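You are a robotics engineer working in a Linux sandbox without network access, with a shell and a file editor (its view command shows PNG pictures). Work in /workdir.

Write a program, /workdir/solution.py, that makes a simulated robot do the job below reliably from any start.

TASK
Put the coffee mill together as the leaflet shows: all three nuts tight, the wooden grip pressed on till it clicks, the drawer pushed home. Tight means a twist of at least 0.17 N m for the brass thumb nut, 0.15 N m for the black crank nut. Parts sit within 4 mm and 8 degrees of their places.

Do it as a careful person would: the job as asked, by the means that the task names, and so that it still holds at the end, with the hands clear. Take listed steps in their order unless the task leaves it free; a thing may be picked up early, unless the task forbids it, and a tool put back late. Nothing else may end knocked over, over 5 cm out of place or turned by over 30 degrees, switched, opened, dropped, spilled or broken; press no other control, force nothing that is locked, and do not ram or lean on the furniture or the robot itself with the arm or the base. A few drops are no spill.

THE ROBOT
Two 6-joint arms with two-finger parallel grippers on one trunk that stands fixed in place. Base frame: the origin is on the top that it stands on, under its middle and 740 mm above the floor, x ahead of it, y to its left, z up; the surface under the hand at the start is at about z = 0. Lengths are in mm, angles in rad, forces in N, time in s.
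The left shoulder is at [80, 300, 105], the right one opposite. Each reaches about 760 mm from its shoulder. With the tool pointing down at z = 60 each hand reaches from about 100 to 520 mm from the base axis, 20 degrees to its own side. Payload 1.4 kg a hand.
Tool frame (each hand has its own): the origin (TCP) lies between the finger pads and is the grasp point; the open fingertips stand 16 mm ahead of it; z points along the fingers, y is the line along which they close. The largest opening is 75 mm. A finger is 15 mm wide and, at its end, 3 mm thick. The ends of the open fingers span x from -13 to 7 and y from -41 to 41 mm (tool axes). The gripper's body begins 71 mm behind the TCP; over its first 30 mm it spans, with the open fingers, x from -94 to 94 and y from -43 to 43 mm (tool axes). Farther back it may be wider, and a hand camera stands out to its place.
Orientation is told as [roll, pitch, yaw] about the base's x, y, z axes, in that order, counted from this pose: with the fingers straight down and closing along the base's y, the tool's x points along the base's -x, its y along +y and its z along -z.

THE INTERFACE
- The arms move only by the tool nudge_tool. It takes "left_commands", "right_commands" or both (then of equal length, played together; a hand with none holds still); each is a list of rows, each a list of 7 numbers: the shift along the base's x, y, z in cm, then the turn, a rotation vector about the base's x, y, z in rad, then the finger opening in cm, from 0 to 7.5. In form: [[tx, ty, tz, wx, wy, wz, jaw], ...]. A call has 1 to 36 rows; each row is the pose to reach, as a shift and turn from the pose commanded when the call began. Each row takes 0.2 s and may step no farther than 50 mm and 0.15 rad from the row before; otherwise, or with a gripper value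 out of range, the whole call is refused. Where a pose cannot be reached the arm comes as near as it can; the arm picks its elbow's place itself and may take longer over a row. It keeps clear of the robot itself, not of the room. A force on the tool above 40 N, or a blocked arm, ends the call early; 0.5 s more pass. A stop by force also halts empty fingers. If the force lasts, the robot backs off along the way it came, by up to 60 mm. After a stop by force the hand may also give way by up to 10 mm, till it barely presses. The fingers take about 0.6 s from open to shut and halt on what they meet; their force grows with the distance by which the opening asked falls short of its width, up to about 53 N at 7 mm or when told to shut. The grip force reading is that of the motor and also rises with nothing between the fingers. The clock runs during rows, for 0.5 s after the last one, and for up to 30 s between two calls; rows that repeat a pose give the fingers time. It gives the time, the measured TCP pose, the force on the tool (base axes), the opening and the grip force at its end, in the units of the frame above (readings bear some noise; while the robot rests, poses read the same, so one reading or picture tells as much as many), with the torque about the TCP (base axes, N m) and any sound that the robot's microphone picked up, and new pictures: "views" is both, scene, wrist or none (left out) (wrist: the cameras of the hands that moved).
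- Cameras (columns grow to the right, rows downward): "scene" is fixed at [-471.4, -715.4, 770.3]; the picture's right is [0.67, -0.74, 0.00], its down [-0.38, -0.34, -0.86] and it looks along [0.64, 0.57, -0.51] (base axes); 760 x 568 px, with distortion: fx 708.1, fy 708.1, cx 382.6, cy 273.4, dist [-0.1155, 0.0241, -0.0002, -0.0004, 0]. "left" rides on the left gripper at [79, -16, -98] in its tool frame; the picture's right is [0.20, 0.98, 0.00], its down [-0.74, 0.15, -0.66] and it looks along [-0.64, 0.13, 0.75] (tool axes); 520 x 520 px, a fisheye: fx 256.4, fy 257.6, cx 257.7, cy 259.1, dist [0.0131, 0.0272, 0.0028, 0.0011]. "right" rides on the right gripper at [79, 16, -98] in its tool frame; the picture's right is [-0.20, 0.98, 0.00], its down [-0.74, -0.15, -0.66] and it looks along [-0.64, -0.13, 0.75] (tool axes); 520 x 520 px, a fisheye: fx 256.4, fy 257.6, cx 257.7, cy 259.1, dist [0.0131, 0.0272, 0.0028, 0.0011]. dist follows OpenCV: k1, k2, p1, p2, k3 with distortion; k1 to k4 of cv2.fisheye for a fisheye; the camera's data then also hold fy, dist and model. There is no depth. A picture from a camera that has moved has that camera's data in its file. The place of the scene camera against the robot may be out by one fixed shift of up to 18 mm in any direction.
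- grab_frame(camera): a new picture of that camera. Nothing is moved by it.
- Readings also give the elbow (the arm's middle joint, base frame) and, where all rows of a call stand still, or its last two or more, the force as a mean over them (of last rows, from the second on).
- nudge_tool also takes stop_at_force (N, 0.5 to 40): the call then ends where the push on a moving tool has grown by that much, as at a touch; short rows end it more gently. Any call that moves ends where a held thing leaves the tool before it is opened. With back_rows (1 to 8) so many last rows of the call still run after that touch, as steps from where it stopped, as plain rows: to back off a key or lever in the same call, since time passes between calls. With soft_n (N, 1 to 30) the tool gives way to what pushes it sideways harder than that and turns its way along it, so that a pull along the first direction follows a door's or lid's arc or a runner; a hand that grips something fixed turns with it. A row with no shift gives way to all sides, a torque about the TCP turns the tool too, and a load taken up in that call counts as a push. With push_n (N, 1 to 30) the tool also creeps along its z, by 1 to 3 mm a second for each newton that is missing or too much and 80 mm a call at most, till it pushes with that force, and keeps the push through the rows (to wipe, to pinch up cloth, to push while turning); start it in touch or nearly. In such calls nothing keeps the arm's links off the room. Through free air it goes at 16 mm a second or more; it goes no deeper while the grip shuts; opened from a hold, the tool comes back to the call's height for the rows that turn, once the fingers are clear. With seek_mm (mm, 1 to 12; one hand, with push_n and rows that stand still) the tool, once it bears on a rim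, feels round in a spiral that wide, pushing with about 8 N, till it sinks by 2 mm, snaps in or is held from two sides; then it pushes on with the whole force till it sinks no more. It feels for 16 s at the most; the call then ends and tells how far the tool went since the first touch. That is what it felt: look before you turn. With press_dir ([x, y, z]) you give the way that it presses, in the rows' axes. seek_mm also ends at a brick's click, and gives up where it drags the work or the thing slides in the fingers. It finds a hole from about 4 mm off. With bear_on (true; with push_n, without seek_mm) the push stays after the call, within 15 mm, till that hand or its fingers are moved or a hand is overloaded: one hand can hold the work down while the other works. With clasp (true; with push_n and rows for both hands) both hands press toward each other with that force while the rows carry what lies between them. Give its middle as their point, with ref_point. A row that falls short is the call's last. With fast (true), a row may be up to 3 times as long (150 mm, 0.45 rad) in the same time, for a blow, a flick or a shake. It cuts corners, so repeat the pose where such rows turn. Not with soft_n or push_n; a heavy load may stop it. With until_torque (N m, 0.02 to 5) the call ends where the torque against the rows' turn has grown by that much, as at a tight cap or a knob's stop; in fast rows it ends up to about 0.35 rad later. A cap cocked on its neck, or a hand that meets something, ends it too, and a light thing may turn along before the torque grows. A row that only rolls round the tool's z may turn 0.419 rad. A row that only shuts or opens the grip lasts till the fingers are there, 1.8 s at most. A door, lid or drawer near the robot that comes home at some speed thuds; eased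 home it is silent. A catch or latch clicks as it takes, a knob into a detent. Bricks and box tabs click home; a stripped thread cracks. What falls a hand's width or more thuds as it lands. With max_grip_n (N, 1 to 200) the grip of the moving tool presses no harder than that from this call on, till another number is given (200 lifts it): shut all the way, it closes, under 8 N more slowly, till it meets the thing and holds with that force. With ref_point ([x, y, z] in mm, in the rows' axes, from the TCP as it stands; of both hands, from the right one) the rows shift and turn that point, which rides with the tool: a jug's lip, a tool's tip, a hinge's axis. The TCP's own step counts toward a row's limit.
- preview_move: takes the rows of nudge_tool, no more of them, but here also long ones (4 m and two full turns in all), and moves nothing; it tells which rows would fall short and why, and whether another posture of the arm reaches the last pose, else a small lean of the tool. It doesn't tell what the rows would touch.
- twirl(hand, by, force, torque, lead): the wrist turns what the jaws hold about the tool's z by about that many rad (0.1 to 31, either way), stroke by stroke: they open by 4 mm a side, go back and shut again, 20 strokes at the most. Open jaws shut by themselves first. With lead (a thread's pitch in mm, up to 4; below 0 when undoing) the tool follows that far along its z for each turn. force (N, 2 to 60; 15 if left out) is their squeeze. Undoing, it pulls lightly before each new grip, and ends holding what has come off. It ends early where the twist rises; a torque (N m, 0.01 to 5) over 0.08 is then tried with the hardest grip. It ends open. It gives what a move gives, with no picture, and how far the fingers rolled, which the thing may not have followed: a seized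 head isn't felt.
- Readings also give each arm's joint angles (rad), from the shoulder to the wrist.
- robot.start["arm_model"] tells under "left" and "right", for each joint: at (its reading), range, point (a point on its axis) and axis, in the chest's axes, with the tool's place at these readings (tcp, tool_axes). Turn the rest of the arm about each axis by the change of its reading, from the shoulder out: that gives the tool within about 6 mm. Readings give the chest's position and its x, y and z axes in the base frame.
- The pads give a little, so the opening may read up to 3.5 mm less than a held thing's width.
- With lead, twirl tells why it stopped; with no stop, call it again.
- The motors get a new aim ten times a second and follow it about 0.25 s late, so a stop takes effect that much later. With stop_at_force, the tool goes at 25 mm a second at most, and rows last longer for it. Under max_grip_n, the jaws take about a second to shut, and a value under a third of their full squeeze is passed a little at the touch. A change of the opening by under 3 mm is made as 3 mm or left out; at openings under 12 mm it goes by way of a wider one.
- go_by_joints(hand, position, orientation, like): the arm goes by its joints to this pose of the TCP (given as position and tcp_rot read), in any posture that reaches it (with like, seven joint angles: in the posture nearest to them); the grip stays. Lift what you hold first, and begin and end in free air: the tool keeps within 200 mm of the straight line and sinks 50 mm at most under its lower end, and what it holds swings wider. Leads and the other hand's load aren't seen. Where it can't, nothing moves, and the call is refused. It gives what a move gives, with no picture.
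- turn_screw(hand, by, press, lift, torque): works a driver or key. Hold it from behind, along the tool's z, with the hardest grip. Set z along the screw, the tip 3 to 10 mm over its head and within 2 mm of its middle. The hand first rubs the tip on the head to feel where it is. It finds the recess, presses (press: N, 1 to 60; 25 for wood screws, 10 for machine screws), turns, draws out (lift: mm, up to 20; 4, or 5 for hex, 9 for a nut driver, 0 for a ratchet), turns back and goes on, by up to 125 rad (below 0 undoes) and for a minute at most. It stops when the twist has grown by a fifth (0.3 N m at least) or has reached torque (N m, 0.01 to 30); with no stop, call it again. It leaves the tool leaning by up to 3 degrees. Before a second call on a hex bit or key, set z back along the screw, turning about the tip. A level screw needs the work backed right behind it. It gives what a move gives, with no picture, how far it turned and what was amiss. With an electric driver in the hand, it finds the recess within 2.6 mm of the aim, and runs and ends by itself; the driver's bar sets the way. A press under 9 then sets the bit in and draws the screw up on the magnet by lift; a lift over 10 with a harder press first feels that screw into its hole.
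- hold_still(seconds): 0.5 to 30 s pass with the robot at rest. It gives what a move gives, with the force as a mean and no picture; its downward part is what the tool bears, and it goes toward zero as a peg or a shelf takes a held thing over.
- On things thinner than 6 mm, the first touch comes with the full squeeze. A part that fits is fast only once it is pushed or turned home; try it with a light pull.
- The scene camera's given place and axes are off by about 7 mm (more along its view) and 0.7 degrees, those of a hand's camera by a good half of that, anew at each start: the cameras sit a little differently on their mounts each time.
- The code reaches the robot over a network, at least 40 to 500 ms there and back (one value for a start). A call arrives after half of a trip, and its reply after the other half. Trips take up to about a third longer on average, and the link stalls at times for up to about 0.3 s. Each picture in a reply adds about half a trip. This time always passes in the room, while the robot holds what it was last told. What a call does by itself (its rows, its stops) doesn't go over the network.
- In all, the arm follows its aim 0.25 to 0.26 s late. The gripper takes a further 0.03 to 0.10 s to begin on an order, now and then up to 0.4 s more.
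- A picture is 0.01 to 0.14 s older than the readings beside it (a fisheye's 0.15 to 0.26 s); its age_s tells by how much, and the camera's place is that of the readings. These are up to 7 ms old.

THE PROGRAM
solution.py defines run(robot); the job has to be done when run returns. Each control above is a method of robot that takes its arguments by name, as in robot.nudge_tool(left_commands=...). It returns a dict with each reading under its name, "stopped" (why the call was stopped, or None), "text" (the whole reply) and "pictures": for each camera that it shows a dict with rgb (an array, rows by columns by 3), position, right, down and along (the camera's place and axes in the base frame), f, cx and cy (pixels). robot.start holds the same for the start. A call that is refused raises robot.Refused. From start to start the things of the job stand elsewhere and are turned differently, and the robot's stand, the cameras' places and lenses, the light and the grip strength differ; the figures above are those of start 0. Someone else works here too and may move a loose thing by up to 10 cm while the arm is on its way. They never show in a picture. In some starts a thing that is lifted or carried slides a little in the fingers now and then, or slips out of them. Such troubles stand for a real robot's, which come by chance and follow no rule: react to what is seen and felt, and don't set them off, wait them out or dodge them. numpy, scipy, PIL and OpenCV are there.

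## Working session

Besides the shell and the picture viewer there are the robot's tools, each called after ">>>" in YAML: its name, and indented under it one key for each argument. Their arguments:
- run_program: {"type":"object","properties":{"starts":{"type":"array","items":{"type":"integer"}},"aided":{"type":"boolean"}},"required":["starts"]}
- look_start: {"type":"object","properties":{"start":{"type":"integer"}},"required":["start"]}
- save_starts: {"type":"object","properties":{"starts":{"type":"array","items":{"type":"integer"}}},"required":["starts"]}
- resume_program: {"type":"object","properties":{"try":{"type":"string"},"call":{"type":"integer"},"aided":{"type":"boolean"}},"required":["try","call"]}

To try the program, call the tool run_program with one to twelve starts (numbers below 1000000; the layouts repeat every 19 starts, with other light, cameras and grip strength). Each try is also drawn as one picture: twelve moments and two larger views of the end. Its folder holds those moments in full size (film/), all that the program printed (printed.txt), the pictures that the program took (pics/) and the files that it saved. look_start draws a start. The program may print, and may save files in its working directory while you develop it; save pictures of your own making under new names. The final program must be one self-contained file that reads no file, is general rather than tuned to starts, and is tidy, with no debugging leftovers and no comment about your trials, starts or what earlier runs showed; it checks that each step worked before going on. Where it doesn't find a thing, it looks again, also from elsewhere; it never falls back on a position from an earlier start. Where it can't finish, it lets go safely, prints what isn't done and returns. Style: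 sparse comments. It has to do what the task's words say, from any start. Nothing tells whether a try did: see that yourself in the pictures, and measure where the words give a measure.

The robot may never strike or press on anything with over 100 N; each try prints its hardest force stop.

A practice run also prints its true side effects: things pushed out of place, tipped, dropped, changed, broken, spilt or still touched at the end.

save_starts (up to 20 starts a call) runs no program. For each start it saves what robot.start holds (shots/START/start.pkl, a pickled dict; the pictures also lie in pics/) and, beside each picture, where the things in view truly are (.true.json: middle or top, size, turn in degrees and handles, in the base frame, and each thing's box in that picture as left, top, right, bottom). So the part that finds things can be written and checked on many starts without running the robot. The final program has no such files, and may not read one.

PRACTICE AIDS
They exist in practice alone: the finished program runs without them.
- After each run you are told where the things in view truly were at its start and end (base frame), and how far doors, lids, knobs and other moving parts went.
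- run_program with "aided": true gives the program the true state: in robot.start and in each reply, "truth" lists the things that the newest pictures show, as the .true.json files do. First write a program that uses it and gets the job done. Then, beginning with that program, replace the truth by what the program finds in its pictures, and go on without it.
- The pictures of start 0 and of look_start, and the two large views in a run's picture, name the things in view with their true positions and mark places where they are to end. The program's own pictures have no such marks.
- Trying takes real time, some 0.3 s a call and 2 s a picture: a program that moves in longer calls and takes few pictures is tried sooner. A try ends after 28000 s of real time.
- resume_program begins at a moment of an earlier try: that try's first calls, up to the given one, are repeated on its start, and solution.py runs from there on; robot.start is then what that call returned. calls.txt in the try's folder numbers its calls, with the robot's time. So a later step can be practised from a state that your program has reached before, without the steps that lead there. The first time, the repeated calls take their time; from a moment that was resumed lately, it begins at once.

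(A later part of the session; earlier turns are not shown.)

```bash
cd /workdir/dev; cat job.py
```

```text
PITCH = 1.0
MILL_GYRATION = 60.0
LET_GO_EARLY = ('washer', 'grip', 'drawer')
SEATED = vec(0.7, 0.7, 4, 0.05, 0.05, 0.05)
ASIDE = [np.zeros(3)] * 2 + [rz(2.4 * k)[:, 0] * (0.8 + 0.13 * k) for k in range(12)]
DRAWER_ASIDE = [(0, 0.8), (0, -0.6), (0, 2), (1.6, 0.5), (-1.6, 0.5), (0, -2), (3, 0), (-3, 0)]


class Job(Handler):
    watched = False
    clicked = False

    def park(self, arm):
        self.watched = False
        super().park(arm)

    def seat(self, name):
        T = pose(p=UP * SEATS[kind(name)].height)
        if name == 'grip':
            return self.world.things['crank'] @ shifted(T, (CRANK_ARM, 0, 0))
        if name == 'drawer':
            T = shifted(T, (0, -59.7, 0))
        if name == 'hopper':
            T = T @ pose(rz(np.pi / 4))
        if kind(name) == 'nut':
            T = shifted(T, STUDS[int(name[3]) - 1])
        return self.world.things['body'] @ T

    def axes(self, name):
        """Two directions across a part's way onto its seat, and the one in which its height is counted."""
        return self.world.things['body'][:3, :3] @ rx(np.pi / 2) if name == 'drawer' else np.eye(3)

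    def play(self, name):
        return {name: np.kron(np.eye(2), self.axes(name)) * SEATED}

    def offset(self, arm):
        """Where the held part is, counted from its seat."""
        return (arm.part[:3, 3] - self.seat(arm.held)[:3, 3]) @ self.axes(arm.held)

    def height(self, arm):
        return self.offset(arm)[2]

    def has_way(self, name, way):
        others = Obstacles(self.scene(name, 'body')[1:])
        return all(others.clearance(carry(shifted(self.seat(name), way * share), load_balls(name))) > 0 for share in (0.5, 0.75, 1))

    def planner(self, name, turns=(0,), extra=lambda arm, T, grasp, obstacles: 0):
        """A function that plans the carry of a part from a start to its seat."""
        sort, (_, way, _, short) = kind(name), SEATS[kind(name)]
        lowest, out = short * (name in LET_GO_EARLY), self.axes(name)[:, 2]

        def plan(start):
            obstacles = Obstacles(self.scene(name))
            goals = [shifted(self.seat(name) @ pose(rz(turn)), out * lowest) for turn in turns]
            if name == 'drawer' and not self.has_way(name, out * (way + 12)):
                return None

            def cost(arm, T, grasp):
                place = place_cost(arm, T, grasp.width, obstacles, out * (way + 14 - lowest))
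                return place and total([place, extra(arm, T, grasp, obstacles)])

            return plan_carry(self.arms, sort, start, grasps(sort), lambda g: [T for goal in goals for T in spun(sort, goal, g.pose)],
                              cost, obstacles)

        return plan

    def bring(self, name, **choice):
        """Fetches a part to just above its seat. Returns the arm, and the hand's pose for each height above it."""
        _, way, _, short = SEATS[kind(name)]
        lowest, out = short * (name in LET_GO_EARLY), self.axes(name)[:, 2]
        plan = self.fetch(name, self.planner(name, **choice))
        arm, spin = plan.arm, pose(rz(heading_of(inv(self.seat(name)) @ plan.place @ inv(plan.grasp.pose))))

        def aim(height):
            level = pose(arm.anchor[:3, :3], arm.anchor[:3, :3] @ arm.grasp[:3, :3].T @ arm.grasp[:3, 3])
            return shifted(self.seat(name) @ spin @ (arm.grasp if LOOKS[kind(name)][2] else level), out * height)

        self.go_to_mill(arm, shifted(aim(way + 14), 25 * UP * (name == 'drawer')))
        self.watched = self.watch(arm, [arm.tool, aim(way / 2), aim(lowest)], self.seat(name)[:3, 3] + UP * (25 if name == 'drawer' else way + 6))
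        if self.watched:
            self.cross_check(arm)
        return arm, aim

    def measure(self, arm, search=False, check=False):
        anchor = arm.anchor
        self.observe(arm, False, search)
        if self.watched and (check or arm.anchor is not anchor):
            self.cross_check(arm)
        #D note('   at', self.offset(arm), np.degrees(tilt_of(arm.part)), arm.get('contact_force'), [t[:4] for t in truth(self, TRUE[kind(arm.held)]) if t[0][2] > 60 or arm.held == 'drawer'])
        return self.offset(arm)

    def sink(self, arm, gate, floor):
        """Lowers the held part for as long as it follows, in short steps near the gate."""
        height = self.height(arm)
        while height > floor + 1:
            step = min(height - floor, 3 if height > gate - 4.5 else 12)
            stop = arm.slide(shifted(arm.tool, -step * UP), 2, push=TOUCH, stop_at_force=13)
            before, height = height, self.height(arm)
            #D note('   sink', before, height, stop and 'STOP')
            if stop or before - height < 0.42 * step:
                break

    def insert(self, arm, aim):
        """Lowers the held part through its gates, trying again a little to the side where it is held up."""
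        sort, misses = kind(arm.held), 0
        _, _, gates, end = SEATS[sort]
        thread = sort in ('nut', 'cap')
        off = self.offset(arm)

        def is_through(gate):
            return off[2] < gate - max(min(3.2, (gate - end) / 2) - 0.2 * misses * (not thread), 1.1)

        while misses < len(ASIDE):
            gate = next((gate for gate in gates if not is_through(gate)), gates[-1])
            if is_through(gate) and np.hypot(*off[:2]) < 3.5:
                return
            last = gate == gates[-1]
            aside = ASIDE[misses] + (0 if last else self.world.things['spindle'][:3, 2] * (gate + 66) * [1, 1, 0])
            if off[2] > gate + 11:
                arm.slide(shifted(aim(gate + 5), aside), 4, look=True, push=TOUCH, stop_at_force=13)
                off = self.measure(arm)
                if off[2] > gate + 11:
                    arm.line(shifted(arm.tool, 4 * UP), 4, look=True)
                    off, misses = self.measure(arm, True), misses + 1
                    continue
            high = max(off[2], gate + 3)
            via = [shifted(arm.tool, (high - off[2]) * UP), shifted(aim(high), aside), shifted(aim(gate + 2), aside)]
            arm.slide(shifted(aim(gate - 2.5), aside), 2, via, push=TOUCH, stop_at_force=13)
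            #D note('   peck', gate, self.offset(arm), arm.reply['stopped'] and 'STOP')
            if self.height(arm) < gate - 0.5:
                self.sink(arm, gate, end - 0.7 if last else gate - 4.8)
            off = self.offset(arm)
            if last or not is_through(gate):
                off = self.measure(arm, not is_through(gate), thread or misses % 3 == 2)
                misses += not is_through(gate) or last and np.hypot(*off[:2]) >= 3.5
                #D is_through(gate) or note('   HELD UP')
        raise Trouble(f'the {LABELS[sort]} does not go down')

    def mark(self, name, T, height=0.0):
        """Notes that a part sits at a height above its seat, turned like T."""
        seat = self.seat(name)
        self.world.mark_fitted(name, shifted(seat @ pose(rz(heading_of(inv(seat) @ T))), self.axes(name)[:, 2] * height))

    def let_go(self, arm, height=0.0):
        name, T = arm.held, arm.part
        arm.release(4)
        self.leave(arm, name, T, height)

    def leave(self, arm, name, T, height=0.0):
        """Lifts the open hand off a part, and checks that the part sits at that height."""
        self.mark(name, T, height)
        arm.line(shifted(arm.tool, UP * 30), 7, look=True)
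        if not self.is_on(name, height, self.observe(arm, False, **self.play(name))):
            raise Trouble(f'the {LABELS[kind(name)]} does not sit in its place')

    def is_on(self, name, height=0.0, sight=None):
        """Whether a part that was let go on its seat is seen there, from one side or another. If not, it counts as loose."""
        world, views, near = self.world, [], self.nearest(self.seat(name)[:3, 3])
        if name not in world.fitted:
            return False
        for arm in (near, near, self.other(near)):
            sight = sight or self.look_at(arm, middle(name, world.things[name]), views, **self.play(name))
            T = world.things[name]
            off = change(self.seat(name), T)[:3] @ self.axes(name) - height * UP
            #D note('check', name, sight.score[name], off, np.degrees(tilt_of(T)), [t[:4] for t in truth(self, TRUE[kind(name)]) if t[0][2] > 60 or name == 'drawer'])
            self.mark(name, T, height)
            if (sight.score[name] or 0) > 0.28 and np.hypot(*off[:2]) < 3 and abs(off[2]) < 3.5 and tilt_of(T) < 0.13:
                return True
            views.append(sight.view)
            sight = None
        del world.fitted[name]
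        guesses = [shifted(world.things[name], (up - height) * UP) for up in range(0, SEATS[kind(name)].way + 3, 3)]
        merit, T = best_guess(views, kind(name), guesses, [1.5, 1.5, 1.5, 0.06, 0.06, 0.06])
        if merit > 5:
            world.things[name] = T
            world.perched.add(name)
        return False

    def find_spindle(self):
        """Looks from two sides how the spindle leans."""
        self.mark('spindle', self.world.things['spindle'])
        seat, views = self.world.things['spindle'], []
        for _ in range(2):
            views.append(self.look_at(self.nearest(seat[:3, 3]), apply(seat, (0, 0, 80)), views).view)
        leans = (0.045,) if 'hopper' in self.world.fitted else (0.05, 0.1)
        guesses = [seat] + [seat @ pose(rot(rz(way * np.pi / 5)[:, 0] * lean)) for lean in leans for way in range(10)]
        self.world.mark_fitted('spindle', best_guess(views, 'spindle', guesses, [0.4, 0.4, 0.5, 0.02, 0.02, 0.3])[1])
        #D note('spindle top', self.world.things['spindle'][:2, 2] * 110, [t[:4] for t in truth(self, 'burr spindle') + truth(self, 'mill body')]); show(views[-1], {'spindle': self.world.things['spindle']}, 'find')

    def put_on(self, name):
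        if not self.is_on(name):
            if name in ('hopper', 'bush'):
                self.find_spindle()
            arm, aim = self.bring(name)
            self.insert(arm, aim)
            if name == 'bush':
                self.mark('spindle', self.world.things['spindle'])
            self.let_go(arm)

    def start_nut(self, name):
        """Sets a nut on its thread and gives it a first turn."""
        short = SEATS[kind(name)].short

        def stroke(arm, T, grasp, obstacles):
            angle = abs(grasp.tilt) <= 50 and span(arm, shifted(T, short * UP), self.seat(name)[:3, 3], grasp.width, obstacles, -2.4)
            return 5 / angle if angle > 0.95 else None

        arm, aim = self.bring(name, extra=stroke)
        self.insert(arm, aim)
        self.use(arm)
        centre = self.seat(name)[:3, 3]
        angle = span(arm, aim(short), centre, arm.gap, self.obstacles(arm), -2.4)
        arm.swing(centre, -angle, 0.5, push=-2 * UP, until_torque=0.2)
        #D note('   first stroke', angle, arm.reply['stopped'], arm.part[:3, 3] - centre, arm.get('contact_force'))
        self.let_go(arm, short)

    def tighten(self, name, torque, plan):
        """Screws a nut down stroke by stroke, till two firm strokes in a row have met the torque."""
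        arm, width, stroke, world = plan.arm, plan.grasp.width, plan.cost, self.world
        hold = inv(self.seat(name)) @ plan.place
        arm.jaw = opened(width)
        self.go_to_mill(arm, shifted(plan.place, 35 * UP), **{name: SEATED})
        height = np.clip(world.things[name][2, 3] - self.seat(name)[2, 3], 0, 7)
        arm.line(shifted(self.seat(name) @ hold, (height + 10) * UP), look=True)
        self.observe(arm, False, **{name: SEATED * 0.5})
        centre, start, firm, met = self.seat(name)[:3, 3], self.seat(name) @ hold, False, 0
        #D note('tighten', name, arm.side, stroke, plan.grasp.tilt, height)
        arm.line(shifted(start, height * UP), 4)
        for _ in range(int(56 / stroke) + 8):
            arm.settle(shifted(start, height * UP), 2.0, 1)
            arm.set_jaw(0, 60 if firm else 15)
            if abs(arm.gap - width) > 4:
                raise Trouble(f'the fingers missed the {LABELS[kind(name)]}')
            if firm:
                stop = arm.swing(centre, -min(stroke, 1.1), step=0.028, until_torque=torque)
            else:
                stop = arm.swing(centre, -stroke, stroke / 2 / np.pi * PITCH + 0.6, until_torque=0.14)
            angle = wrap(heading_of(start @ inv(arm.tool)) - stroke / 2) + stroke / 2
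            #D note('   turn', _, firm, stop and stop[:60], angle, (arm.tool @ inv(plan.grasp.pose))[:3, 3] - centre, arm.get('contact_force'), arm.get('torque')[2], arm.gap)
            arm.set_jaw(opened(width))
            met = met + 1 if firm and stop and 'torque' in stop else 0
            if met == 2:
                return self.leave(arm, name, self.seat(name))
            #D if stop: arm.snap(); note('   true', [t[:4] for t in truth(self, TRUE[kind(name)]) + truth(self, 'mill crank') if t[0][2] > 60])
            firm, height = bool(stop), max(height - angle / 2 / np.pi * PITCH, 0)
            arm.trace([turned(shifted(start, height * UP), -a, centre) for a in np.linspace(angle, 0, int(abs(angle) / 0.11) + 2)[1:]])
        raise Trouble(f'the {LABELS[kind(name)]} does not come tight')

    def screw_on_nut(self, name):
        if not self.is_on(name, 3):
            self.start_nut(name)
        plan = plan_strokes(self.arms, 'nut', self.seat(name), Obstacles(self.scene(name)))
        if plan.cost < 0.5:
            raise Trouble('no hand can turn the thumb nut')
        self.use(plan.arm)
        self.tighten(name, 0.3, plan)

    def far_side(self):
        """The heading from the spindle toward the shoulder that is farther from it."""
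        centre = self.seat('crank')[:3, 3]
        x, y, _ = shoulder(self.other(self.nearest(centre)).side) - centre
        return np.arctan2(y, x + 130)

    def put_on_crank(self):
        """Rests the crank on the spindle's square, and turns it till it drops on."""
        if self.is_on('crank'):
            return
        centre, quarter = self.seat('crank')[:3, 3], 1.75

        def swing(arm, T, grasp, obstacles):
            if span(arm, shifted(T, 3 * UP), centre, grasp.width, obstacles, -quarter) == quarter:
                return 3 * wrap(heading_of(T @ inv(grasp.pose)) - quarter - self.far_side()) ** 2

        arm, aim = self.bring('crank', turns=np.arange(24) * np.pi / 12, extra=swing)
        self.insert(arm, aim)
        self.use(arm).swing(self.seat('crank')[:3, 3], -quarter, step=0.05, push_n=4, press_dir=[0, 0, -1])
        #D note('   swung', self.height(arm))
        arm.play([vec(0, 0, 1.5, 0, 0, 0)])
        self.sink(arm, 10, -0.7)
        if self.measure(arm)[2] > 5:
            raise Trouble("the crank does not drop onto the spindle's square")
        self.let_go(arm)

    def find_crank(self):
        """Looks which way the crank points."""
        world, centre, views = self.world, self.seat('crank')[:3, 3], []
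        near = self.nearest(centre)
        for arm in (near, self.other(near), near):
            views.append(self.look_at(arm, centre + 10 * UP, views, far=200).view)
< truncated lines 290-338 >
... helper.gap < 4:
            raise Trouble("the fingers missed the crank's end")
        helper.set_jaw(helper.gap + 4)
        self.tighten('cap', 0.28, plan)
        self.park(plan.arm)
        helper.set_jaw(44)
        helper.line(backed(helper.tool, 45))

    def turn_crank(self, heading):
        """Takes the crank by its end and turns it, in as many goes as it takes."""
        world = self.world
        for _ in range(6):
            crank, centre = world.things['crank'], self.seat('crank')[:3, 3]
            angle = wrap(heading - heading_of(crank))
            #D note('turn crank', np.degrees(angle))
            if abs(angle) < 0.05:
                return
            name = 'grip' if 'grip' in world.fitted else 'crank'
            point, width = ((CRANK_ARM, 0, 35), 28.8) if name == 'grip' else ((CRANK_ARM, 0, 20), 7.9)
            obstacles = Obstacles(self.scene('crank', 'grip'))

            def cost(option):
                arm, T = option
                place = place_cost(arm, T, opened(width), obstacles, 40 * UP)
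                return place and place + 12 * (abs(angle) - span(arm, T, centre, width, obstacles, angle))

            poses = [backed(crank @ pose(hand_frame(yaw, tilt), point), 11) for yaw in np.arange(18) * np.pi / 9 for tilt in (0.3, 0.55, 0.8, 1.05)]
            _, best = cheapest([(arm, T) for arm in self.arms for T in poses], cost)
            if best is None:
                break
            arm, T = best
            hold, turn = inv(crank) @ T, np.sign(angle) * span(arm, T, centre, width, obstacles, angle)
            self.use(arm).jaw = width + 20
            self.go_to_mill(arm, shifted(T, 40 * UP))
            arm.line(world.things['crank'] @ hold, 5)
            arm.set_jaw(0, 12)
            start = arm.tool
            arm.swing(self.seat('crank')[:3, 3], turn, step=0.07, stop_at_force=20)
            world.turn_crank(heading_of(arm.tool @ inv(start)))
            arm.set_jaw(width + 14)
            arm.line(shifted(arm.tool, 40 * UP), 7, look=True)
            self.observe(arm, False)
        raise Trouble('the crank could not be turned')

    def point_crank(self):
        self.find_crank()
        self.turn_crank(heading_of(self.world.things['body']))

    def press_on_grip(self):
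        """Drops the grip onto the crank's pin, takes it from above and presses till it clicks."""
        self.find_crank()
        if not self.is_on('grip', 1):
            self.clicked = False
            arm, aim = self.bring('grip')
            self.insert(arm, aim)
            self.let_go(arm, 2)
            #D checkpoint(self, 'gripon')
        if self.clicked:
            return
        seat, obstacles = self.seat('grip'), Obstacles(self.scene('grip'))

        def cost(option):
            arm, grasp, T = option
            place = place_cost(arm, T, opened(grasp.width), obstacles, 45 * UP)
            return place and place + 10 * np.sum(give(arm.side, arm.solve(T), -100 * UP) ** 2)

        _, best = cheapest([(arm, grasp, T) for arm in self.arms for grasp in grasps('grip', range(5, 45, 5), (4,))
                            for T in spun('grip', seat, grasp.pose)], cost)
        if best is None:
            self.point_crank()
            raise Trouble('no hand can press the grip')
        arm, grasp, T = best
        self.use(arm).jaw = opened(grasp.width)
        self.go_to_mill(arm, shifted(T, 45 * UP))
        arm.line(shifted(self.seat('grip') @ inv(seat) @ T, 3 * UP), 5)
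        arm.sounds.clear()
        arm.set_jaw(0, 60)
        start = arm.q
        for force in (6, 11, 15, 18, 22, 26, 30):
            arm.follow([start] * 3, push=-force * UP)
            #D note('press', force, change(arm.real(start), arm.tool), arm.get('contact_force'), arm.sounds[-1], arm.gap)
            if any('snap' in sound or 'click' in sound for sound in arm.sounds):
                self.clicked = True
                arm.release(7)
                return self.leave(arm, 'grip', seat)
        raise Trouble('the grip did not click')

    def start_drawer(self):
        """Rests the drawer's back on the ledge of the opening, and slides it half way in."""
        _, gate, _, short = SEATS['drawer']
        arm, aim = self.bring('drawer')

        def at(out, aside, up):
            return shifted(aim(out), self.axes('drawer') @ vec(aside, up, 0))

        for aside, up in DRAWER_ASIDE:
            for out, hover in ((9, 6), (6, 3), (4.5, 1.5), (3.5, 0.8), (3, 0.4), (2.5, 0)):
                arm.line(at(gate + out, aside, up + hover), 4, look=True)
                self.measure(arm, check=out == 4.5)
                back = apply(inv(self.seat('drawer')) @ arm.part, (0, gate, 0))
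                #D note('   back', back)
                if hover < 2 and abs(back[0] - aside) < 0.7:
                    break
            for out in (gate - 11, gate - 27, short):
                arm.slide(at(out, aside * (out > gate - 12), up), 3, look=True, push=TOUCH, stop_at_force=13)
                if self.measure(arm)[2] > out + 8:
                    #D note('   HELD UP')
                    break
            if self.height(arm) < short + 14:
                self.mark('drawer', arm.part, self.height(arm))
                arm.release(4)
                return arm.line(shifted(arm.tool, UP * 35), 7)
            arm.line(shifted(arm.tool, self.axes('drawer')[:, 2] * (gate + 6 - self.height(arm))), 4)
        raise Trouble('the drawer does not go into its opening')

    def find_drawer(self):
        """Looks how far the drawer stands out of the mill. If it is not seen there, it counts as loose."""
        world, views, mill = self.world, [], self.world.things['body']
        point = apply(mill, (0, -80, 35))
        near = self.nearest(point)
        world.fitted.pop('drawer', None)
        for arm in (near, self.other(near), near):
            views.append(self.look_at(arm, point, views, lambda eye: 12 * abs(facing(mill, eye) - 0.45)).view)
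            seat, out = self.seat('drawer'), self.axes('drawer')[:, 2]
            merit, T = best_guess(views[-1:], 'drawer', [shifted(seat, out * far) for far in range(0, 80, 4)], [1.5, 1.5, 1.5, 0.04, 0.04, 0.02])
            #D note('   drawer', merit, change(seat, T)[:3] @ self.axes('drawer'), [t[:4] for t in truth(self, 'drawer') + truth(self, 'body')]); show(views[-1], {'body': world.things['body'], 'drawer': T}, 'find')
            if merit > 1.5:
                far = max(change(seat, T)[:3] @ out, 0)
                self.mark('drawer', T, far)
                return far
        raise Trouble('the drawer was not seen in the mill')

    def plan_push(self, points, out, far, obstacles, pushed):
        """The best hand, and its pose with the fingertips on one of the points of an upright face at the end of a push."""
        balls, pushed = hand_balls(0) - [2.5, 0, 12, 0], Obstacles(placed(pushed, pose(p=-2 * out)))

        def touching(R, point):
            P = balls[:, :3] @ R.T
            depth = (balls[:, 3] - P @ out)[P[:, 2] < 26 + balls[:, 3] / 2].max()
            return pose(R, point - R @ vec(2.5, 0, 12) + out * depth)

        def cost(option):
            arm, T = option
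            if margin(arm.solve(T)) > 0 and pushed.clearance(carry(T, hand_balls(0))) > 0:
                stages = ((0, 0), (far / 2, 0), (far + 14, 0), (far + 14, 35))
                return total([2 + 2 * T[:3, 2] @ out, *(strain(arm, shifted(T, out * by + UP * up), [0], obstacles, 3) for by, up in stages)])

        frames = [rz(np.arctan2(out[1], out[0]) + yaw) @ ry(-tilt) @ rx(lean) @ DOWN for yaw in np.arange(24) * np.pi / 12
                  for tilt in (0, 0.3, 0.5, 0.7, 0.9) for lean in np.linspace(-0.6, 0.6, 7)]
        poses = [touching(R, point) for R in frames for point in points if R[:, 2] @ out < 0.1]
        return cheapest([(arm, T) for arm in self.arms for T in poses], cost)[1]

    def push(self, arm, T, out, far, forces):
        """Comes down in front of something that stands far out, and pushes it till the hand is at T. Returns what is left."""
        #D note('push', arm.side, np.degrees(np.arccos(-T[2, 2])), T[:3, 2] @ out, far)
        self.use(arm).jaw = 0
        self.go_to_mill(arm, shifted(T, (far + 14) * out + 35 * UP))
        arm.line(shifted(T, (far + 14) * out), 7)
        for force in forces:
            arm.slide(T, 3, push=-force * out, stop_at_force=force + 13)
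            left = np.clip(change(T, arm.tool)[:3] @ out, 0, far)
            #D note('   pushed', force, change(T, arm.tool), arm.get('contact_force'), arm.sounds[-1], arm.reply['stopped'])
            if left < 2:
                break
        arm.line(shifted(arm.tool, 12 * out), 5)
        arm.line(shifted(arm.tool, 35 * UP))
        return left

    def push_drawer(self, far, force):
        """Pushes the drawer in with shut fingertips beside its knob, part of the way first if no hand has room for more."""
        out = self.axes('drawer')[:, 2]
        for left in (0, far / 2):
            goal = shifted(self.seat('drawer'), left * out)
            best = self.plan_push(apply(goal, [(x, -6, 23) for x in (-25, 25)]), out, far - left, Obstacles(self.scene('drawer')),
                                  placed(BULK['drawer'] + [block(-13, 13, -27, -7, 9, 35)], goal))
            if best:
                return self.mark('drawer', goal, left + self.push(*best, out, far - left, [force]))
        raise Trouble("no hand can reach the drawer's front")

    def make_room(self):
        """Pushes the mill a little way, or round a little, if the drawer has no way into it where it stands."""
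        world, mill = self.world, self.world.things['body']

        def works(T):
            world.put_mill(T)
            found = Obstacles(world.fixed()[1:]).clearance(carry(T, load_balls('body'))) > 2 and self.planner('drawer')(None)
            world.put_mill(mill)
            return found

        for far in (12, 20, 28, 38):
            for face in (mill @ pose(rz(k * np.pi / 2)) for k in range(4)):
                for aside in (0, -42, 42)[int(face[:3, 1] @ mill[:3, 1] > 0.5):]:
                    share = far / (MILL_GYRATION ** 2 + aside ** 2)
                    T = moved(mill, np.r_[face[:3, 1] * share * MILL_GYRATION ** 2, 0, 0, share * aside])
                    goal, (off, angle) = T @ inv(mill) @ face, apart(T, world.home)
                    if off < 42 and angle < 0.42 and works(moved(mill, 0.8 * change(mill, T))):
                        best = self.plan_push([apply(goal, (aside, -57.2, 32))], -goal[:3, 1], far, Obstacles(self.scene('body')),
                                              placed(BULK['body'], T))
                        if best:
                            #D note('make room', far, aside, change(mill, T))
                            left = self.push(*best, -goal[:3, 1], far, range(6, 22, 2))
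                            world.put_mill(moved(mill, change(mill, T) * (1 - left / far)))
                            return self.locate_mill(0.45)
        raise Trouble('the drawer has no room in front of the mill')

    def close_drawer(self):
        if 'drawer' not in self.world.fitted:
            for _ in range(3):
                if self.planner('drawer')(None):
                    break
                self.make_room()
            self.start_drawer()
            #D checkpoint(self, 'drawerin')
        far = self.find_drawer()
        for force in (3.5, 4.5, 5.5, 6.5):
            self.push_drawer(far, force)
            far = self.find_drawer()
            if far < 1.5:
                return
        raise Trouble('the drawer does not go home')

    def back_off(self, arm):
        """Takes the hand, and what it holds, straight out of where it was working."""
        if arm.held:
            far, axes = SEATS[kind(arm.held)].way + 14 - self.height(arm), self.axes(arm.held)
            if 0 < far < 125 and np.hypot(*(change(self.seat(arm.held), arm.part)[:3] @ axes)[:2]) < 15:
                arm.slide(shifted(arm.tool, far * axes[:, 2]), 5, stop_at_force=20)
        elif arm.jaw < 1:
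            arm.release(7)
        obstacles = self.obstacles(arm)
        if arm.clearance(arm.q, obstacles) < 12:
            ways = [arm.solve(shifted(backed(arm.tool, back), up * UP)) for back, up in ((0, 35), (20, 20), (35, 0), (0, 15))]
            ways = [q for q in ways if margin(q) > 0]
            if ways:
                arm.slide(arm.real(max(ways, key=lambda q: min(arm.clearance(q, obstacles), 12))), 6, stop_at_force=20)

    def withdraw(self):
        """Leaves both hands empty and out of the way."""
        for arm in self.arms:
            try:
                self.back_off(arm)
            except Trouble:
                pass
            for name, T in arm.lost.items():
                self.world.things[name] = shifted(T, (self.world.support(T[:3, 3]) - T[2, 3]) * UP)
            arm.lost.clear()
        for arm in self.arms:
            if arm.held:
                self.lay_aside(arm)
        for arm in self.arms:
            self.park(arm)

    def attempt(self, *steps, tries=6):
        """Runs a step, starting it afresh after a trouble. Returns the last trouble if it never works."""
        for again in range(tries):
            try:
                if again:
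                    self.withdraw()
                    if self.world:
                        self.locate_mill()
                return steps[0](*steps[1:]) and None
            except Exception as error:
                trouble = error
                #D if not isinstance(error, Trouble) or len(_troubles) > 6: raise
                #D note('TROUBLE', error if isinstance(error, Trouble) else traceback.format_exc()); checkpoint(self, 'trouble'); _troubles.append('%d %s' % (_calls[0], str(error)[:60]))
        return trouble


def run(robot):
    job = Job(robot)
    #D job = resumed(job)
    steps = [('finding the parts', job.survey),
             *((LABELS[name], job.put_on, name) for name in ('ring', 'spindle', 'hopper')),
             ('first thumb nut', job.screw_on_nut, 'nut1'), ('second thumb nut', job.screw_on_nut, 'nut2'),
             *((LABELS[name], job.put_on, name) for name in ('bush', 'cover')),
             ('crank', job.put_on_crank), ('washer', job.put_on, 'washer'), ('crank nut', job.screw_on_cap),
             ('wooden grip', job.press_on_grip), ('pointing the crank', job.point_crank), ('drawer', job.close_drawer)]
    for k, (label, *step) in enumerate(steps):
        #D if k < getattr(job, 'step', 0): continue
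        #D job.step = k; note('=====', k, label); checkpoint(job, 'step%d' % k)
        trouble = job.attempt(*step)
        if trouble and k < len(steps) - 3:
            print(f'Stopped because {trouble}. Not done:', ', '.join(step[0] for step in steps[k:]))
            break
        if trouble:
            print(f'Not done, because {trouble}:', label)
    try:
        job.withdraw()
    except Trouble as trouble:
        print('The hands could not be cleared away:', trouble)
```

```bash
cd /workdir/dev; cat kin.py arm.py
```

```text
import numpy as np
import cv2
from collections import namedtuple
from functools import lru_cache
from numpy.linalg import inv
from scipy.optimize import least_squares
from scipy.spatial import ConvexHull
from scipy.spatial.transform import Rotation

UP = np.array([0.0, 0.0, 1.0])
DOWN = np.diag([-1.0, 1.0, -1.0])
WRIST_TO_TCP = np.array([44.0, 0.0, 166.3])
Q_LOW = np.array([-2.5, -1.5, 0.06, -1.53, -1.5, -2.05])
Q_HIGH = np.array([2.5, 2.03, 3.0, 1.53, 1.5, 2.05])


def vec(*a):
    return np.array(a, float)


def unit(v):
    return v / np.linalg.norm(v)


def rot(w):
    return cv2.Rodrigues(np.asarray(w, float))[0]


def rotvec(R):
    return Rotation.from_matrix(R).as_rotvec()


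def rx(a):
    c, s = np.cos(a), np.sin(a)
    return np.array([[1, 0, 0], [0, c, -s], [0, s, c]])


def ry(a):
    c, s = np.cos(a), np.sin(a)
    return np.array([[c, 0, s], [0, 1, 0], [-s, 0, c]])


def rz(a):
    c, s = np.cos(a), np.sin(a)
    return np.array([[c, -s, 0], [s, c, 0], [0, 0, 1]])


def wrap(a, period=2 * np.pi):
    return (a + period / 2) % period - period / 2


def pose(R=np.eye(3), p=(0, 0, 0)):
    T = np.eye(4)
    T[:3, :3], T[:3, 3] = R, p
    return T


def apply(T, pts):
    return np.asarray(pts, float) @ T[:3, :3].T + T[:3, 3]


def heading_of(T):
    return np.arctan2(T[1, 0], T[0, 0])


def tilt_of(T):
    return np.arccos(np.clip(T[2, 2], -1, 1))


def shoulder(side):
    return vec(60, 300 if side == 'left' else -300, 105)


def forward(side, q):
    A = rz(q[0])
    elbow = shoulder(side) + A @ (vec(20, 0, 0) + ry(q[1]) @ vec(0, 0, 264))
    pitch = elbow + A @ ry(q[1] + q[2]) @ vec(-60, 0, 245)
    B = A @ ry(q[1] + q[2] + q[3])
    R = B @ rx(q[4]) @ rz(q[5])
    return pose(R, pitch + 74 * B[:, 2] + R @ WRIST_TO_TCP)


def inverse(side, T):
    R = T[:3, :3]
    w = T[:3, 3] - R @ WRIST_TO_TCP - shoulder(side)
    q1 = np.arctan2(w[1], w[0])
    L = rz(-q1) @ R
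    q5 = -np.arcsin(np.clip(L[1, 2], -1, 1))
    s = np.arctan2(L[0, 2], L[2, 2]) % (2 * np.pi)
    q6 = np.arctan2(L[1, 0], L[1, 1])
    r, z = np.hypot(w[0], w[1]) - 20 - 74 * np.sin(s), w[2] - 74 * np.cos(s)
    a, b = 264.0, np.hypot(60, 245)
    c = (r * r + z * z - a * a - b * b) / (2 * a * b)
    if abs(c) > 0.995:
        return None
    bend = np.arccos(c)
    q2 = np.arctan2(r, z) - np.arctan2(b * np.sin(bend), a + b * c)
    q3 = bend + np.arctan2(60, 245)
    return vec(q1, q2, q3, s - q2 - q3, q5, q6)


def margin(q):
    """How far the joints are from their ends, and the wrist from the first joint's axis."""
    if q is None:
        return -9.0
    a, b, c = np.cumsum(q[1:4])
    radius = 20 + 264 * np.sin(a) + 245 * np.sin(b) - 60 * np.cos(b) + 74 * np.sin(c)
    return min((q - Q_LOW).min(), (Q_HIGH - q).min(), (radius - 60) / 300)


def hand_frame(yaw, tilt=0.0, roll=0.0):
    return rz(yaw) @ ry(-tilt) @ DOWN @ rz(roll)


def read_pose(r, side):
    return pose(Rotation.from_euler('xyz', r[side + '_tcp_rot']).as_matrix() @ DOWN, r[side + '_position'])


def read_joints(r, side):
    a = r[side + '_joint angles']
    s = -1 if side == 'left' else 1
    return vec(s * a[0], a[1], a[3], a[4], s * (a[5] - np.pi / 2), s * a[6])
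class Trouble(Exception):
    """A step did not go as planned."""


def finger_balls():
    z = vec(16, 11, -12, -54, -71)
    far, inner, outer = vec(-2, -7, -29, -66, -94), vec(0, 0, 1, 3.5, 4), vec(3, 3.5, 7.5, 25, 25)
    balls = []
    for h in (14.3, 9.5, 4, -2, -9, -17, -26, -36, -47, -59, -68):
        x0, y0, y1 = (np.interp(-h, -z, a) for a in (far, inner, outer))
        r = (y1 - y0) / 2
        for x in np.linspace(x0 + r, 7 - r * 0.8, int((7 - x0) / (r + 4)) + 1):
            balls.append((x, y0 + r, h, r))
    return np.array(balls)


FINGER_BALLS = finger_balls()
PALM_BALLS = np.array([(x, y, -84, 16) for x in (-72, -44, -14, -4) for y in (-48, -24, 0, 24, 48)]
                      + [(-44, 0, z, 35) for z in (-110, -140, -170)] + [(-80, 0, -112, 24)])
BASES = Obstacles(block(22, 98, y - 102, y + 102, 0, 62) for y in (-300, 300))
OUT_OF_REACH = 'out of reach'
JOINT_PLAY = vec(2, 3, 3, 9, 8, 10) / 1000
JOINT_STIFFNESS = vec(200, 200, 220, 11, 10, 10)
CALIBRATION_SPREAD = np.r_[0.01, 0.01, [0.045] * 4, 14, 4, 7, [0.008] * 3, 0.003, 0.007, 0.01, 0.015, [1.0] * 3, [0.005] * 3]


def carry(T, balls):
    return np.c_[apply(T, balls[:, :3]), balls[:, 3]]


def hand_balls(gap, palm=PALM_BALLS):
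    one = FINGER_BALLS + [0, gap / 2, 0, 0]
    return np.vstack([one, one * [1, -1, 1, 1], palm])


def skeleton(side, q):
    """Points on the joints' axes and the axes, from the base out."""
    A, foot = rz(q[0]), shoulder(side)
    hub = foot + 20 * A[:, 0]
    elbow = hub + A @ ry(q[1]) @ vec(0, 0, 264)
    pitch = elbow + A @ ry(q[1] + q[2]) @ vec(-60, 0, 245)
    B = A @ ry(q[1] + q[2] + q[3])
    return np.array([foot, hub, elbow, pitch, pitch + 74 * B[:, 2]]), np.array([UP, A[:, 1], A[:, 1], A[:, 1], B[:, 0]])


def weight_torques(side, q):
    points, axes = skeleton(side, q)
    masses = vec(1.3, 1.0, 0.45, 1.1)
    middles = np.vstack([(points[1:4] + points[2:5]) / 2, apply(forward(side, q), (-38, 0, -120))])
    moments = np.cumsum((masses[:, None] * middles)[::-1], 0)[::-1] - np.cumsum(masses[::-1])[::-1, None] * points[1:]
    return 9.81e-3 * (moments[:, 0] * axes[1:, 1] - moments[:, 1] * axes[1:, 0])


def give(side, q, force):
    """How far the commands must lead the soft joints for the tool to push with a force."""
    points, axes = skeleton(side, q)
    T = forward(side, q)
    arms = T[:3, 3] - np.vstack([points, points[4]])
    return np.cross(np.vstack([axes, T[:3, 2]]), arms) @ force / 1000 / JOINT_STIFFNESS


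def real_pose(side, q, theta, torques=None):
    """Where the tool really is at these readings: joint offsets, base error, sag and tool error."""
    q = q + theta[:6]
    q[1:5] += theta[12:16] * (weight_torques(side, q - theta[:6]) if torques is None else torques)
    return moved(forward(side, q) @ pose(rot(theta[19:22]), theta[16:19]), theta[6:12], shoulder(side))


def apart(A, B):
    return np.linalg.norm(A[:3, 3] - B[:3, 3]), np.linalg.norm(rotvec(A[:3, :3] @ B[:3, :3].T))


def shifted(T, d):
    return pose(T[:3, :3], T[:3, 3] + d)


def change(A, B):
    return np.r_[B[:3, 3] - A[:3, 3], rotvec(B[:3, :3] @ A[:3, :3].T)]


class Arm:
    """One arm. All moves are made as changes from where the tool is read to be."""

    def __init__(self, robot, side, readings):
        self.robot, self.side, self.readings = robot, side, readings
        self.theta = np.zeros(len(CALIBRATION_SPREAD))
        pictures = readings['pictures']
        #D pictures = pictures if side in pictures else {side: dict(right=(1, 0, 0), down=(0, 1, 0), along=(0, 0, 1), position=(0, 0, 0))}
        self.mount = inv(read_pose(readings, side)) @ camera_pose(pictures[side])
        self.table = np.log([102, 125, 106])
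        self.drift, self.lead, self.jaw = np.eye(4), np.zeros(6), 75.0
        self.held, self.grasp, self.anchor, self.width = None, np.eye(4), np.eye(4), 0.0
        self.reply, self.fresh, self.sounds, self.lost, self.barred = readings, False, [], {}, []
        eye = vec(79, 16 if side == 'right' else -16, -98)
        self.palm = np.vstack([PALM_BALLS, [(*(eye + [4, 0, -8]), 24), (45, eye[1] * 0.7, -120, 12), (15, eye[1] * 0.4, -125, 12)]])

    def get(self, name):
        return self.readings[f'{self.side}_{name}']

    @property
    def q(self):
        q = inverse(self.side, read_pose(self.readings, self.side))
        return read_joints(self.readings, self.side) if q is None else q

    @property
    def base(self):
        return moved(np.eye(4), self.theta[6:12], shoulder(self.side))

    @property
    def tool(self):
        return self.real(self.q)

    @property
    def part(self):
        return self.tool @ inv(self.grasp)

    @property
    def gap(self):
        return self.get('finger_gap')

    def real(self, q):
        return self.drift @ real_pose(self.side, q, self.theta)

    def solve(self, T):
        """Joint readings at which the tool really is at T, or None."""
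        th = self.theta
        q = inverse(self.side, inv(self.drift @ self.base) @ T @ inv(pose(rot(th[19:22]), th[16:19])))
        if q is None:
            return None
        q = q - th[:6]
        q[1:5] -= th[12:16] * weight_torques(self.side, q)
        return q

    def reach(self, T):
        """Like solve, but at the end of a joint's range the tool leans instead."""
        q, low, high = self.solve(T), Q_LOW + 0.015, Q_HIGH - 0.015
        if margin(q) > 0.015:
            return q
        found = least_squares(lambda q: change(self.real(q), T) * np.repeat([1, 12], 3), np.clip(self.q, low, high), bounds=(low, high))
        if np.linalg.norm(found.fun) > 4:
            raise Trouble(f'the {self.side} arm cannot reach there')
        return found.x

    def link_balls(self, q):
        p, axes = skeleton(self.side, q)
        forearm = p[2] + np.linspace((-60, 0, 45), (-60, 0, 245), 6) @ (rz(q[0]) @ ry(q[1] + q[2])).T
        return np.c_[np.vstack([p[2], forearm, p[4] - np.outer((0, 48, 70), axes[4])]), [52, 40, 38, 36, 36, 38, 42, 42, 41, 39]]

    def body_clearance(self, q, balls, obstacles):
        """How far the links keep from the obstacles, and balls that ride with the hand from the robot itself."""
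        p, hand = skeleton(self.side, q)[0], carry(forward(self.side, q), balls)
        spine = np.vstack([np.linspace(p[0] - [0, 0, 90], p[0], 4), np.linspace(p[1], p[2], 8)[:-2]])
        own = np.linalg.norm(hand[:, None, :3] - spine, axis=2) - hand[:, 3:] - np.r_[[44] * 5, [34] * 5]
        return min(own.min(), BASES.clearance(hand), obstacles.clearance(self.link_balls(q)))

    def clearance(self, q, obstacles):
        balls = hand_balls(self.gap if self.held else self.jaw, self.palm)
        if self.held:
            balls = np.vstack([balls, carry(inv(self.grasp), load_balls(kind(self.held)))])
        return min(obstacles.clearance(carry(self.real(q), balls)), self.body_clearance(q, balls, obstacles))

    def bulk(self, q, gap):
        """The arm as an obstacle for the other one."""
        p, hand = skeleton(self.side, q)[0], carry(self.real(q), hand_balls(gap, self.palm)) + [0, 0, 0, 6]
        balls = np.vstack([np.c_[np.linspace(p[1], p[2], 6), [44] * 6], self.link_balls(q), hand])
        return [post(r, z - r, z + r, x, y) for x, y, z, r in balls] + [post(55, 0, 150, *p[0, :2])]

    def play(self, changes, look=False, **options):
        """Runs changes of the commanded pose as rows. Returns why it stopped early, or None."""
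        before, self.fresh = np.zeros(6), False
        for first in range(0, len(changes), 36):
            rows = [[*map(float, (x[:3] - before[:3]) / 10), *map(float, rotvec(rot(x[3:]) @ rot(-before[3:]))), float(self.jaw / 10)]
                    for x in changes[first:first + 36]]
            views = 'wrist' if look and first + 36 >= len(changes) else 'none'
            reply = self.robot.nudge_tool(**{self.side + '_commands': rows}, views=views, **options)
            self.readings.update(reply)
            self.reply = reply
            self.sounds.append(reply.get('heard') or '')
            if self.held and self.gap < self.width * 0.6:
                name, self.lost[self.held], self.held = self.held, self.part, None
                raise Trouble(f'the {LABELS[kind(name)]} slipped out of the fingers')
            if any(words in reply['text'] for words in ("robot's body", 'leant on', 'was blocked')):
                self.barred.append(self.q)
            if reply['stopped'] or any('out of reach' in key for key in reply):
                return reply['stopped'] or OUT_OF_REACH
            before = changes[first + len(rows) - 1]
        self.fresh = look
        return None

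    def follow(self, path, look=False, push=None, **options):
        """Runs through joint readings, taking up each joint's play where it turns round.

        A path that ends in touch comes with the force to push with."""
        q, lead = self.q, self.lead
        #D q0 = q
        orders = [q + lead]
        for goal in [step for a, b in zip([q, *path], path) for step in self.between(a, b, 38, 0.12)]:
            lead, q = np.clip(lead + 8 * (goal - q), -JOINT_PLAY, JOINT_PLAY), goal
            orders.append(q + lead + (0 if push is None else give(self.side, q, push)))
        start = forward(self.side, orders[0])
        changes = [change(start, forward(self.side, q)) for a, b in zip(orders, orders[1:]) for q in self.between(a, b, 47, 0.145)]
        stop = self.play(changes + changes[-1:] * look, look, **options)
        slack = orders[-1] - self.q
        #D _moves.append((_calls[0], self.side, np.array([q0, *path]), np.array(orders), self.q, self.lead, push, stop, options, self.held))
        self.lead = np.zeros(6) if stop else np.clip(slack, -JOINT_PLAY, JOINT_PLAY) if push is None else slack
        return stop

    def trace(self, poses, **options):
        return self.follow([self.reach(T) for T in poses], **options)

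    def slide(self, T, stride=10.0, via=(), **options):
        """Moves in straight lines to T. Returns why it stopped early, or None."""
        poses = []
        for start, end in zip([self.tool, *via], [*via, T]):
            x = change(start, end)
            n = int(max(np.linalg.norm(x[:3]) / stride, np.linalg.norm(x[3:]) * 120 / min(stride, 14))) + 1
            poses += [moved(start, x * k / n) for k in range(1, n + 1)]
        return self.trace(poses, **options)

    def line(self, T, stride=10.0, look=False):
        stop = self.slide(T, stride, look=look, stop_at_force=22)
        if stop and (stop != OUT_OF_REACH or apart(self.tool, T)[0] > 6):
            raise Trouble(f'the {self.side} hand was stopped: {stop}')

    def settle(self, T, near=0.8, tries=3):
        for _ in range(tries):
            far, angle = apart(self.tool, T)
            if far > near or angle > 0.03:
                self.line(T)

    def swing(self, centre, angle, sink=0.0, step=0.11, **options):
        """Turns the hand about the upright through a point."""
        start, n = self.tool, int(abs(angle) / step) + 1
        return self.trace([moved(start, vec(0, 0, -sink, 0, 0, angle) * k / n, centre) for k in range(1, n + 1)], **options)

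    def stay(self, look=False, **options):
        return self.play([np.zeros(6)] * 2, look, **options)

    def hold(self, name, grasp):
        self.held, self.grasp, self.anchor, self.width = name, grasp, grasp, self.gap

    def bear(self, force, **options):
        """Builds up a push on what the tool touches, or takes it off."""
        return self.follow([self.q] * 2, push=force, **options)

    def release(self, room):
        if (np.abs(self.lead) > 1.5 * JOINT_PLAY).any():
            self.bear(None)
        self.held = None
        self.set_jaw(min(self.gap + 2 * room, 75))

    def set_jaw(self, opening, force=None, look=False):
        self.jaw = opening
        self.stay(look, **({'max_grip_n': force} if force else {}))

    def between(self, q0, q1, stride=35.0, swing=0.115):
        n = 1
        while True:
            path = np.linspace(q0, q1, n + 1)
            poses = [forward(self.side, q) for q in path]
            worst = max(max(d / stride, a / swing) for d, a in map(apart, poses, poses[1:]))
            if worst <= 1:
                return list(path[1:])
            n = max(n + 1, int(n * worst))

    def route(self, goal, obstacles, room=14.0):
        """Joint waypoints to the goal that keep clear, or None."""
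        start = self.q
        ends = [min(room, self.clearance(q, obstacles) - 1.5) for q in (start, goal)]
        places, least = [self.real(q)[:3, 3] for q in (start, goal)], min(margin(start), margin(goal), 0) - 0.02

        def free(a, b):
            n = int(np.abs(b - a) @ [22, 22, 18, 14, 12, 8]) + 2
            for u in sorted(np.linspace(0, 1, n), key=lambda u: abs(u - 0.5)):
                q = a + (b - a) * u
                p = forward(self.side, q)[:3, 3]
                need = min(room, *(e + max(np.linalg.norm(p - c) - 25, 0) / 6 for e, c in zip(ends, places)))
                if margin(q) < least or self.clearance(q, obstacles) < need:
                    return False
            return True

        def raised(q, up):
            T = shifted(self.real(q), UP * up)
            for tilt in np.arange(0, 0.9, 0.1):
                high = self.solve(pose(rot(-tilt * rz(q[0])[:, 1]) @ T[:3, :3], T[:3, 3]))
                if margin(high) > 0:
                    return high
            return q

        if free(start, goal):
            return [goal]
        for up0, up1 in ((40, 40), (90, 40), (40, 90), (90, 90), (150, 60), (60, 150), (150, 150), (220, 220)):
            a, b = raised(start, up0), raised(goal, up1)
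            if free(start, a) and free(b, goal) and free(a, b):
                return [a, b, goal]
        random = np.random.default_rng(0)
        trees = [[[start]], [[goal]]]
        for k in range(300):
            mine, other = trees[k % 2], trees[1 - k % 2]
            base = mine[random.integers(len(mine))]
            q = raised(base[-1], random.uniform(0, 90)) + random.normal(size=6) * random.choice([0.03, 0.1, 0.3])
            if margin(q) > 0 and free(base[-1], q):
                mine.append(base + [q])
                near = min(other, key=lambda branch: np.abs(branch[-1] - q).sum())
                if free(q, near[-1]):
                    way = mine[-1] + near[::-1]
                    return (way if k % 2 == 0 else way[::-1])[1:]
        return None

    def travel(self, goal, obstacles, look=False):
        way = self.route(goal, obstacles) if margin(goal) > -0.04 else None
        if way is None:
            raise Trouble(f'there is no free way for the {self.side} arm')
        path = [self.q]
        for q in way:
            path += self.between(path[-1], q)
        stop = self.follow(path[1:-1] + self.between(path[-2], goal, 12, 0.06), look)
        if stop and (stop != OUT_OF_REACH or np.abs(self.q - goal).max() > 0.04):
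            self.barred.append(goal)
            raise Trouble(f'the {self.side} arm was stopped on its way: {stop}')

    def snap(self):
        if not (self.fresh and self.side in self.readings['pictures']):
            self.stay(look=True)
        self.fresh = False
        return self.view()

    def view(self):
        view = View(self.readings['pictures'][self.side], self.tool @ self.mount)
        view.arm, view.q, view.gap = self, self.q, self.gap
        return view

    def prepare(self, view):
        view.C = self.real(view.q) @ self.mount
        view.mask_hand(self.mount, view.gap)
        self.table = view.balance(self.table)
        return view

    def picture(self):
        return self.prepare(self.snap())
```

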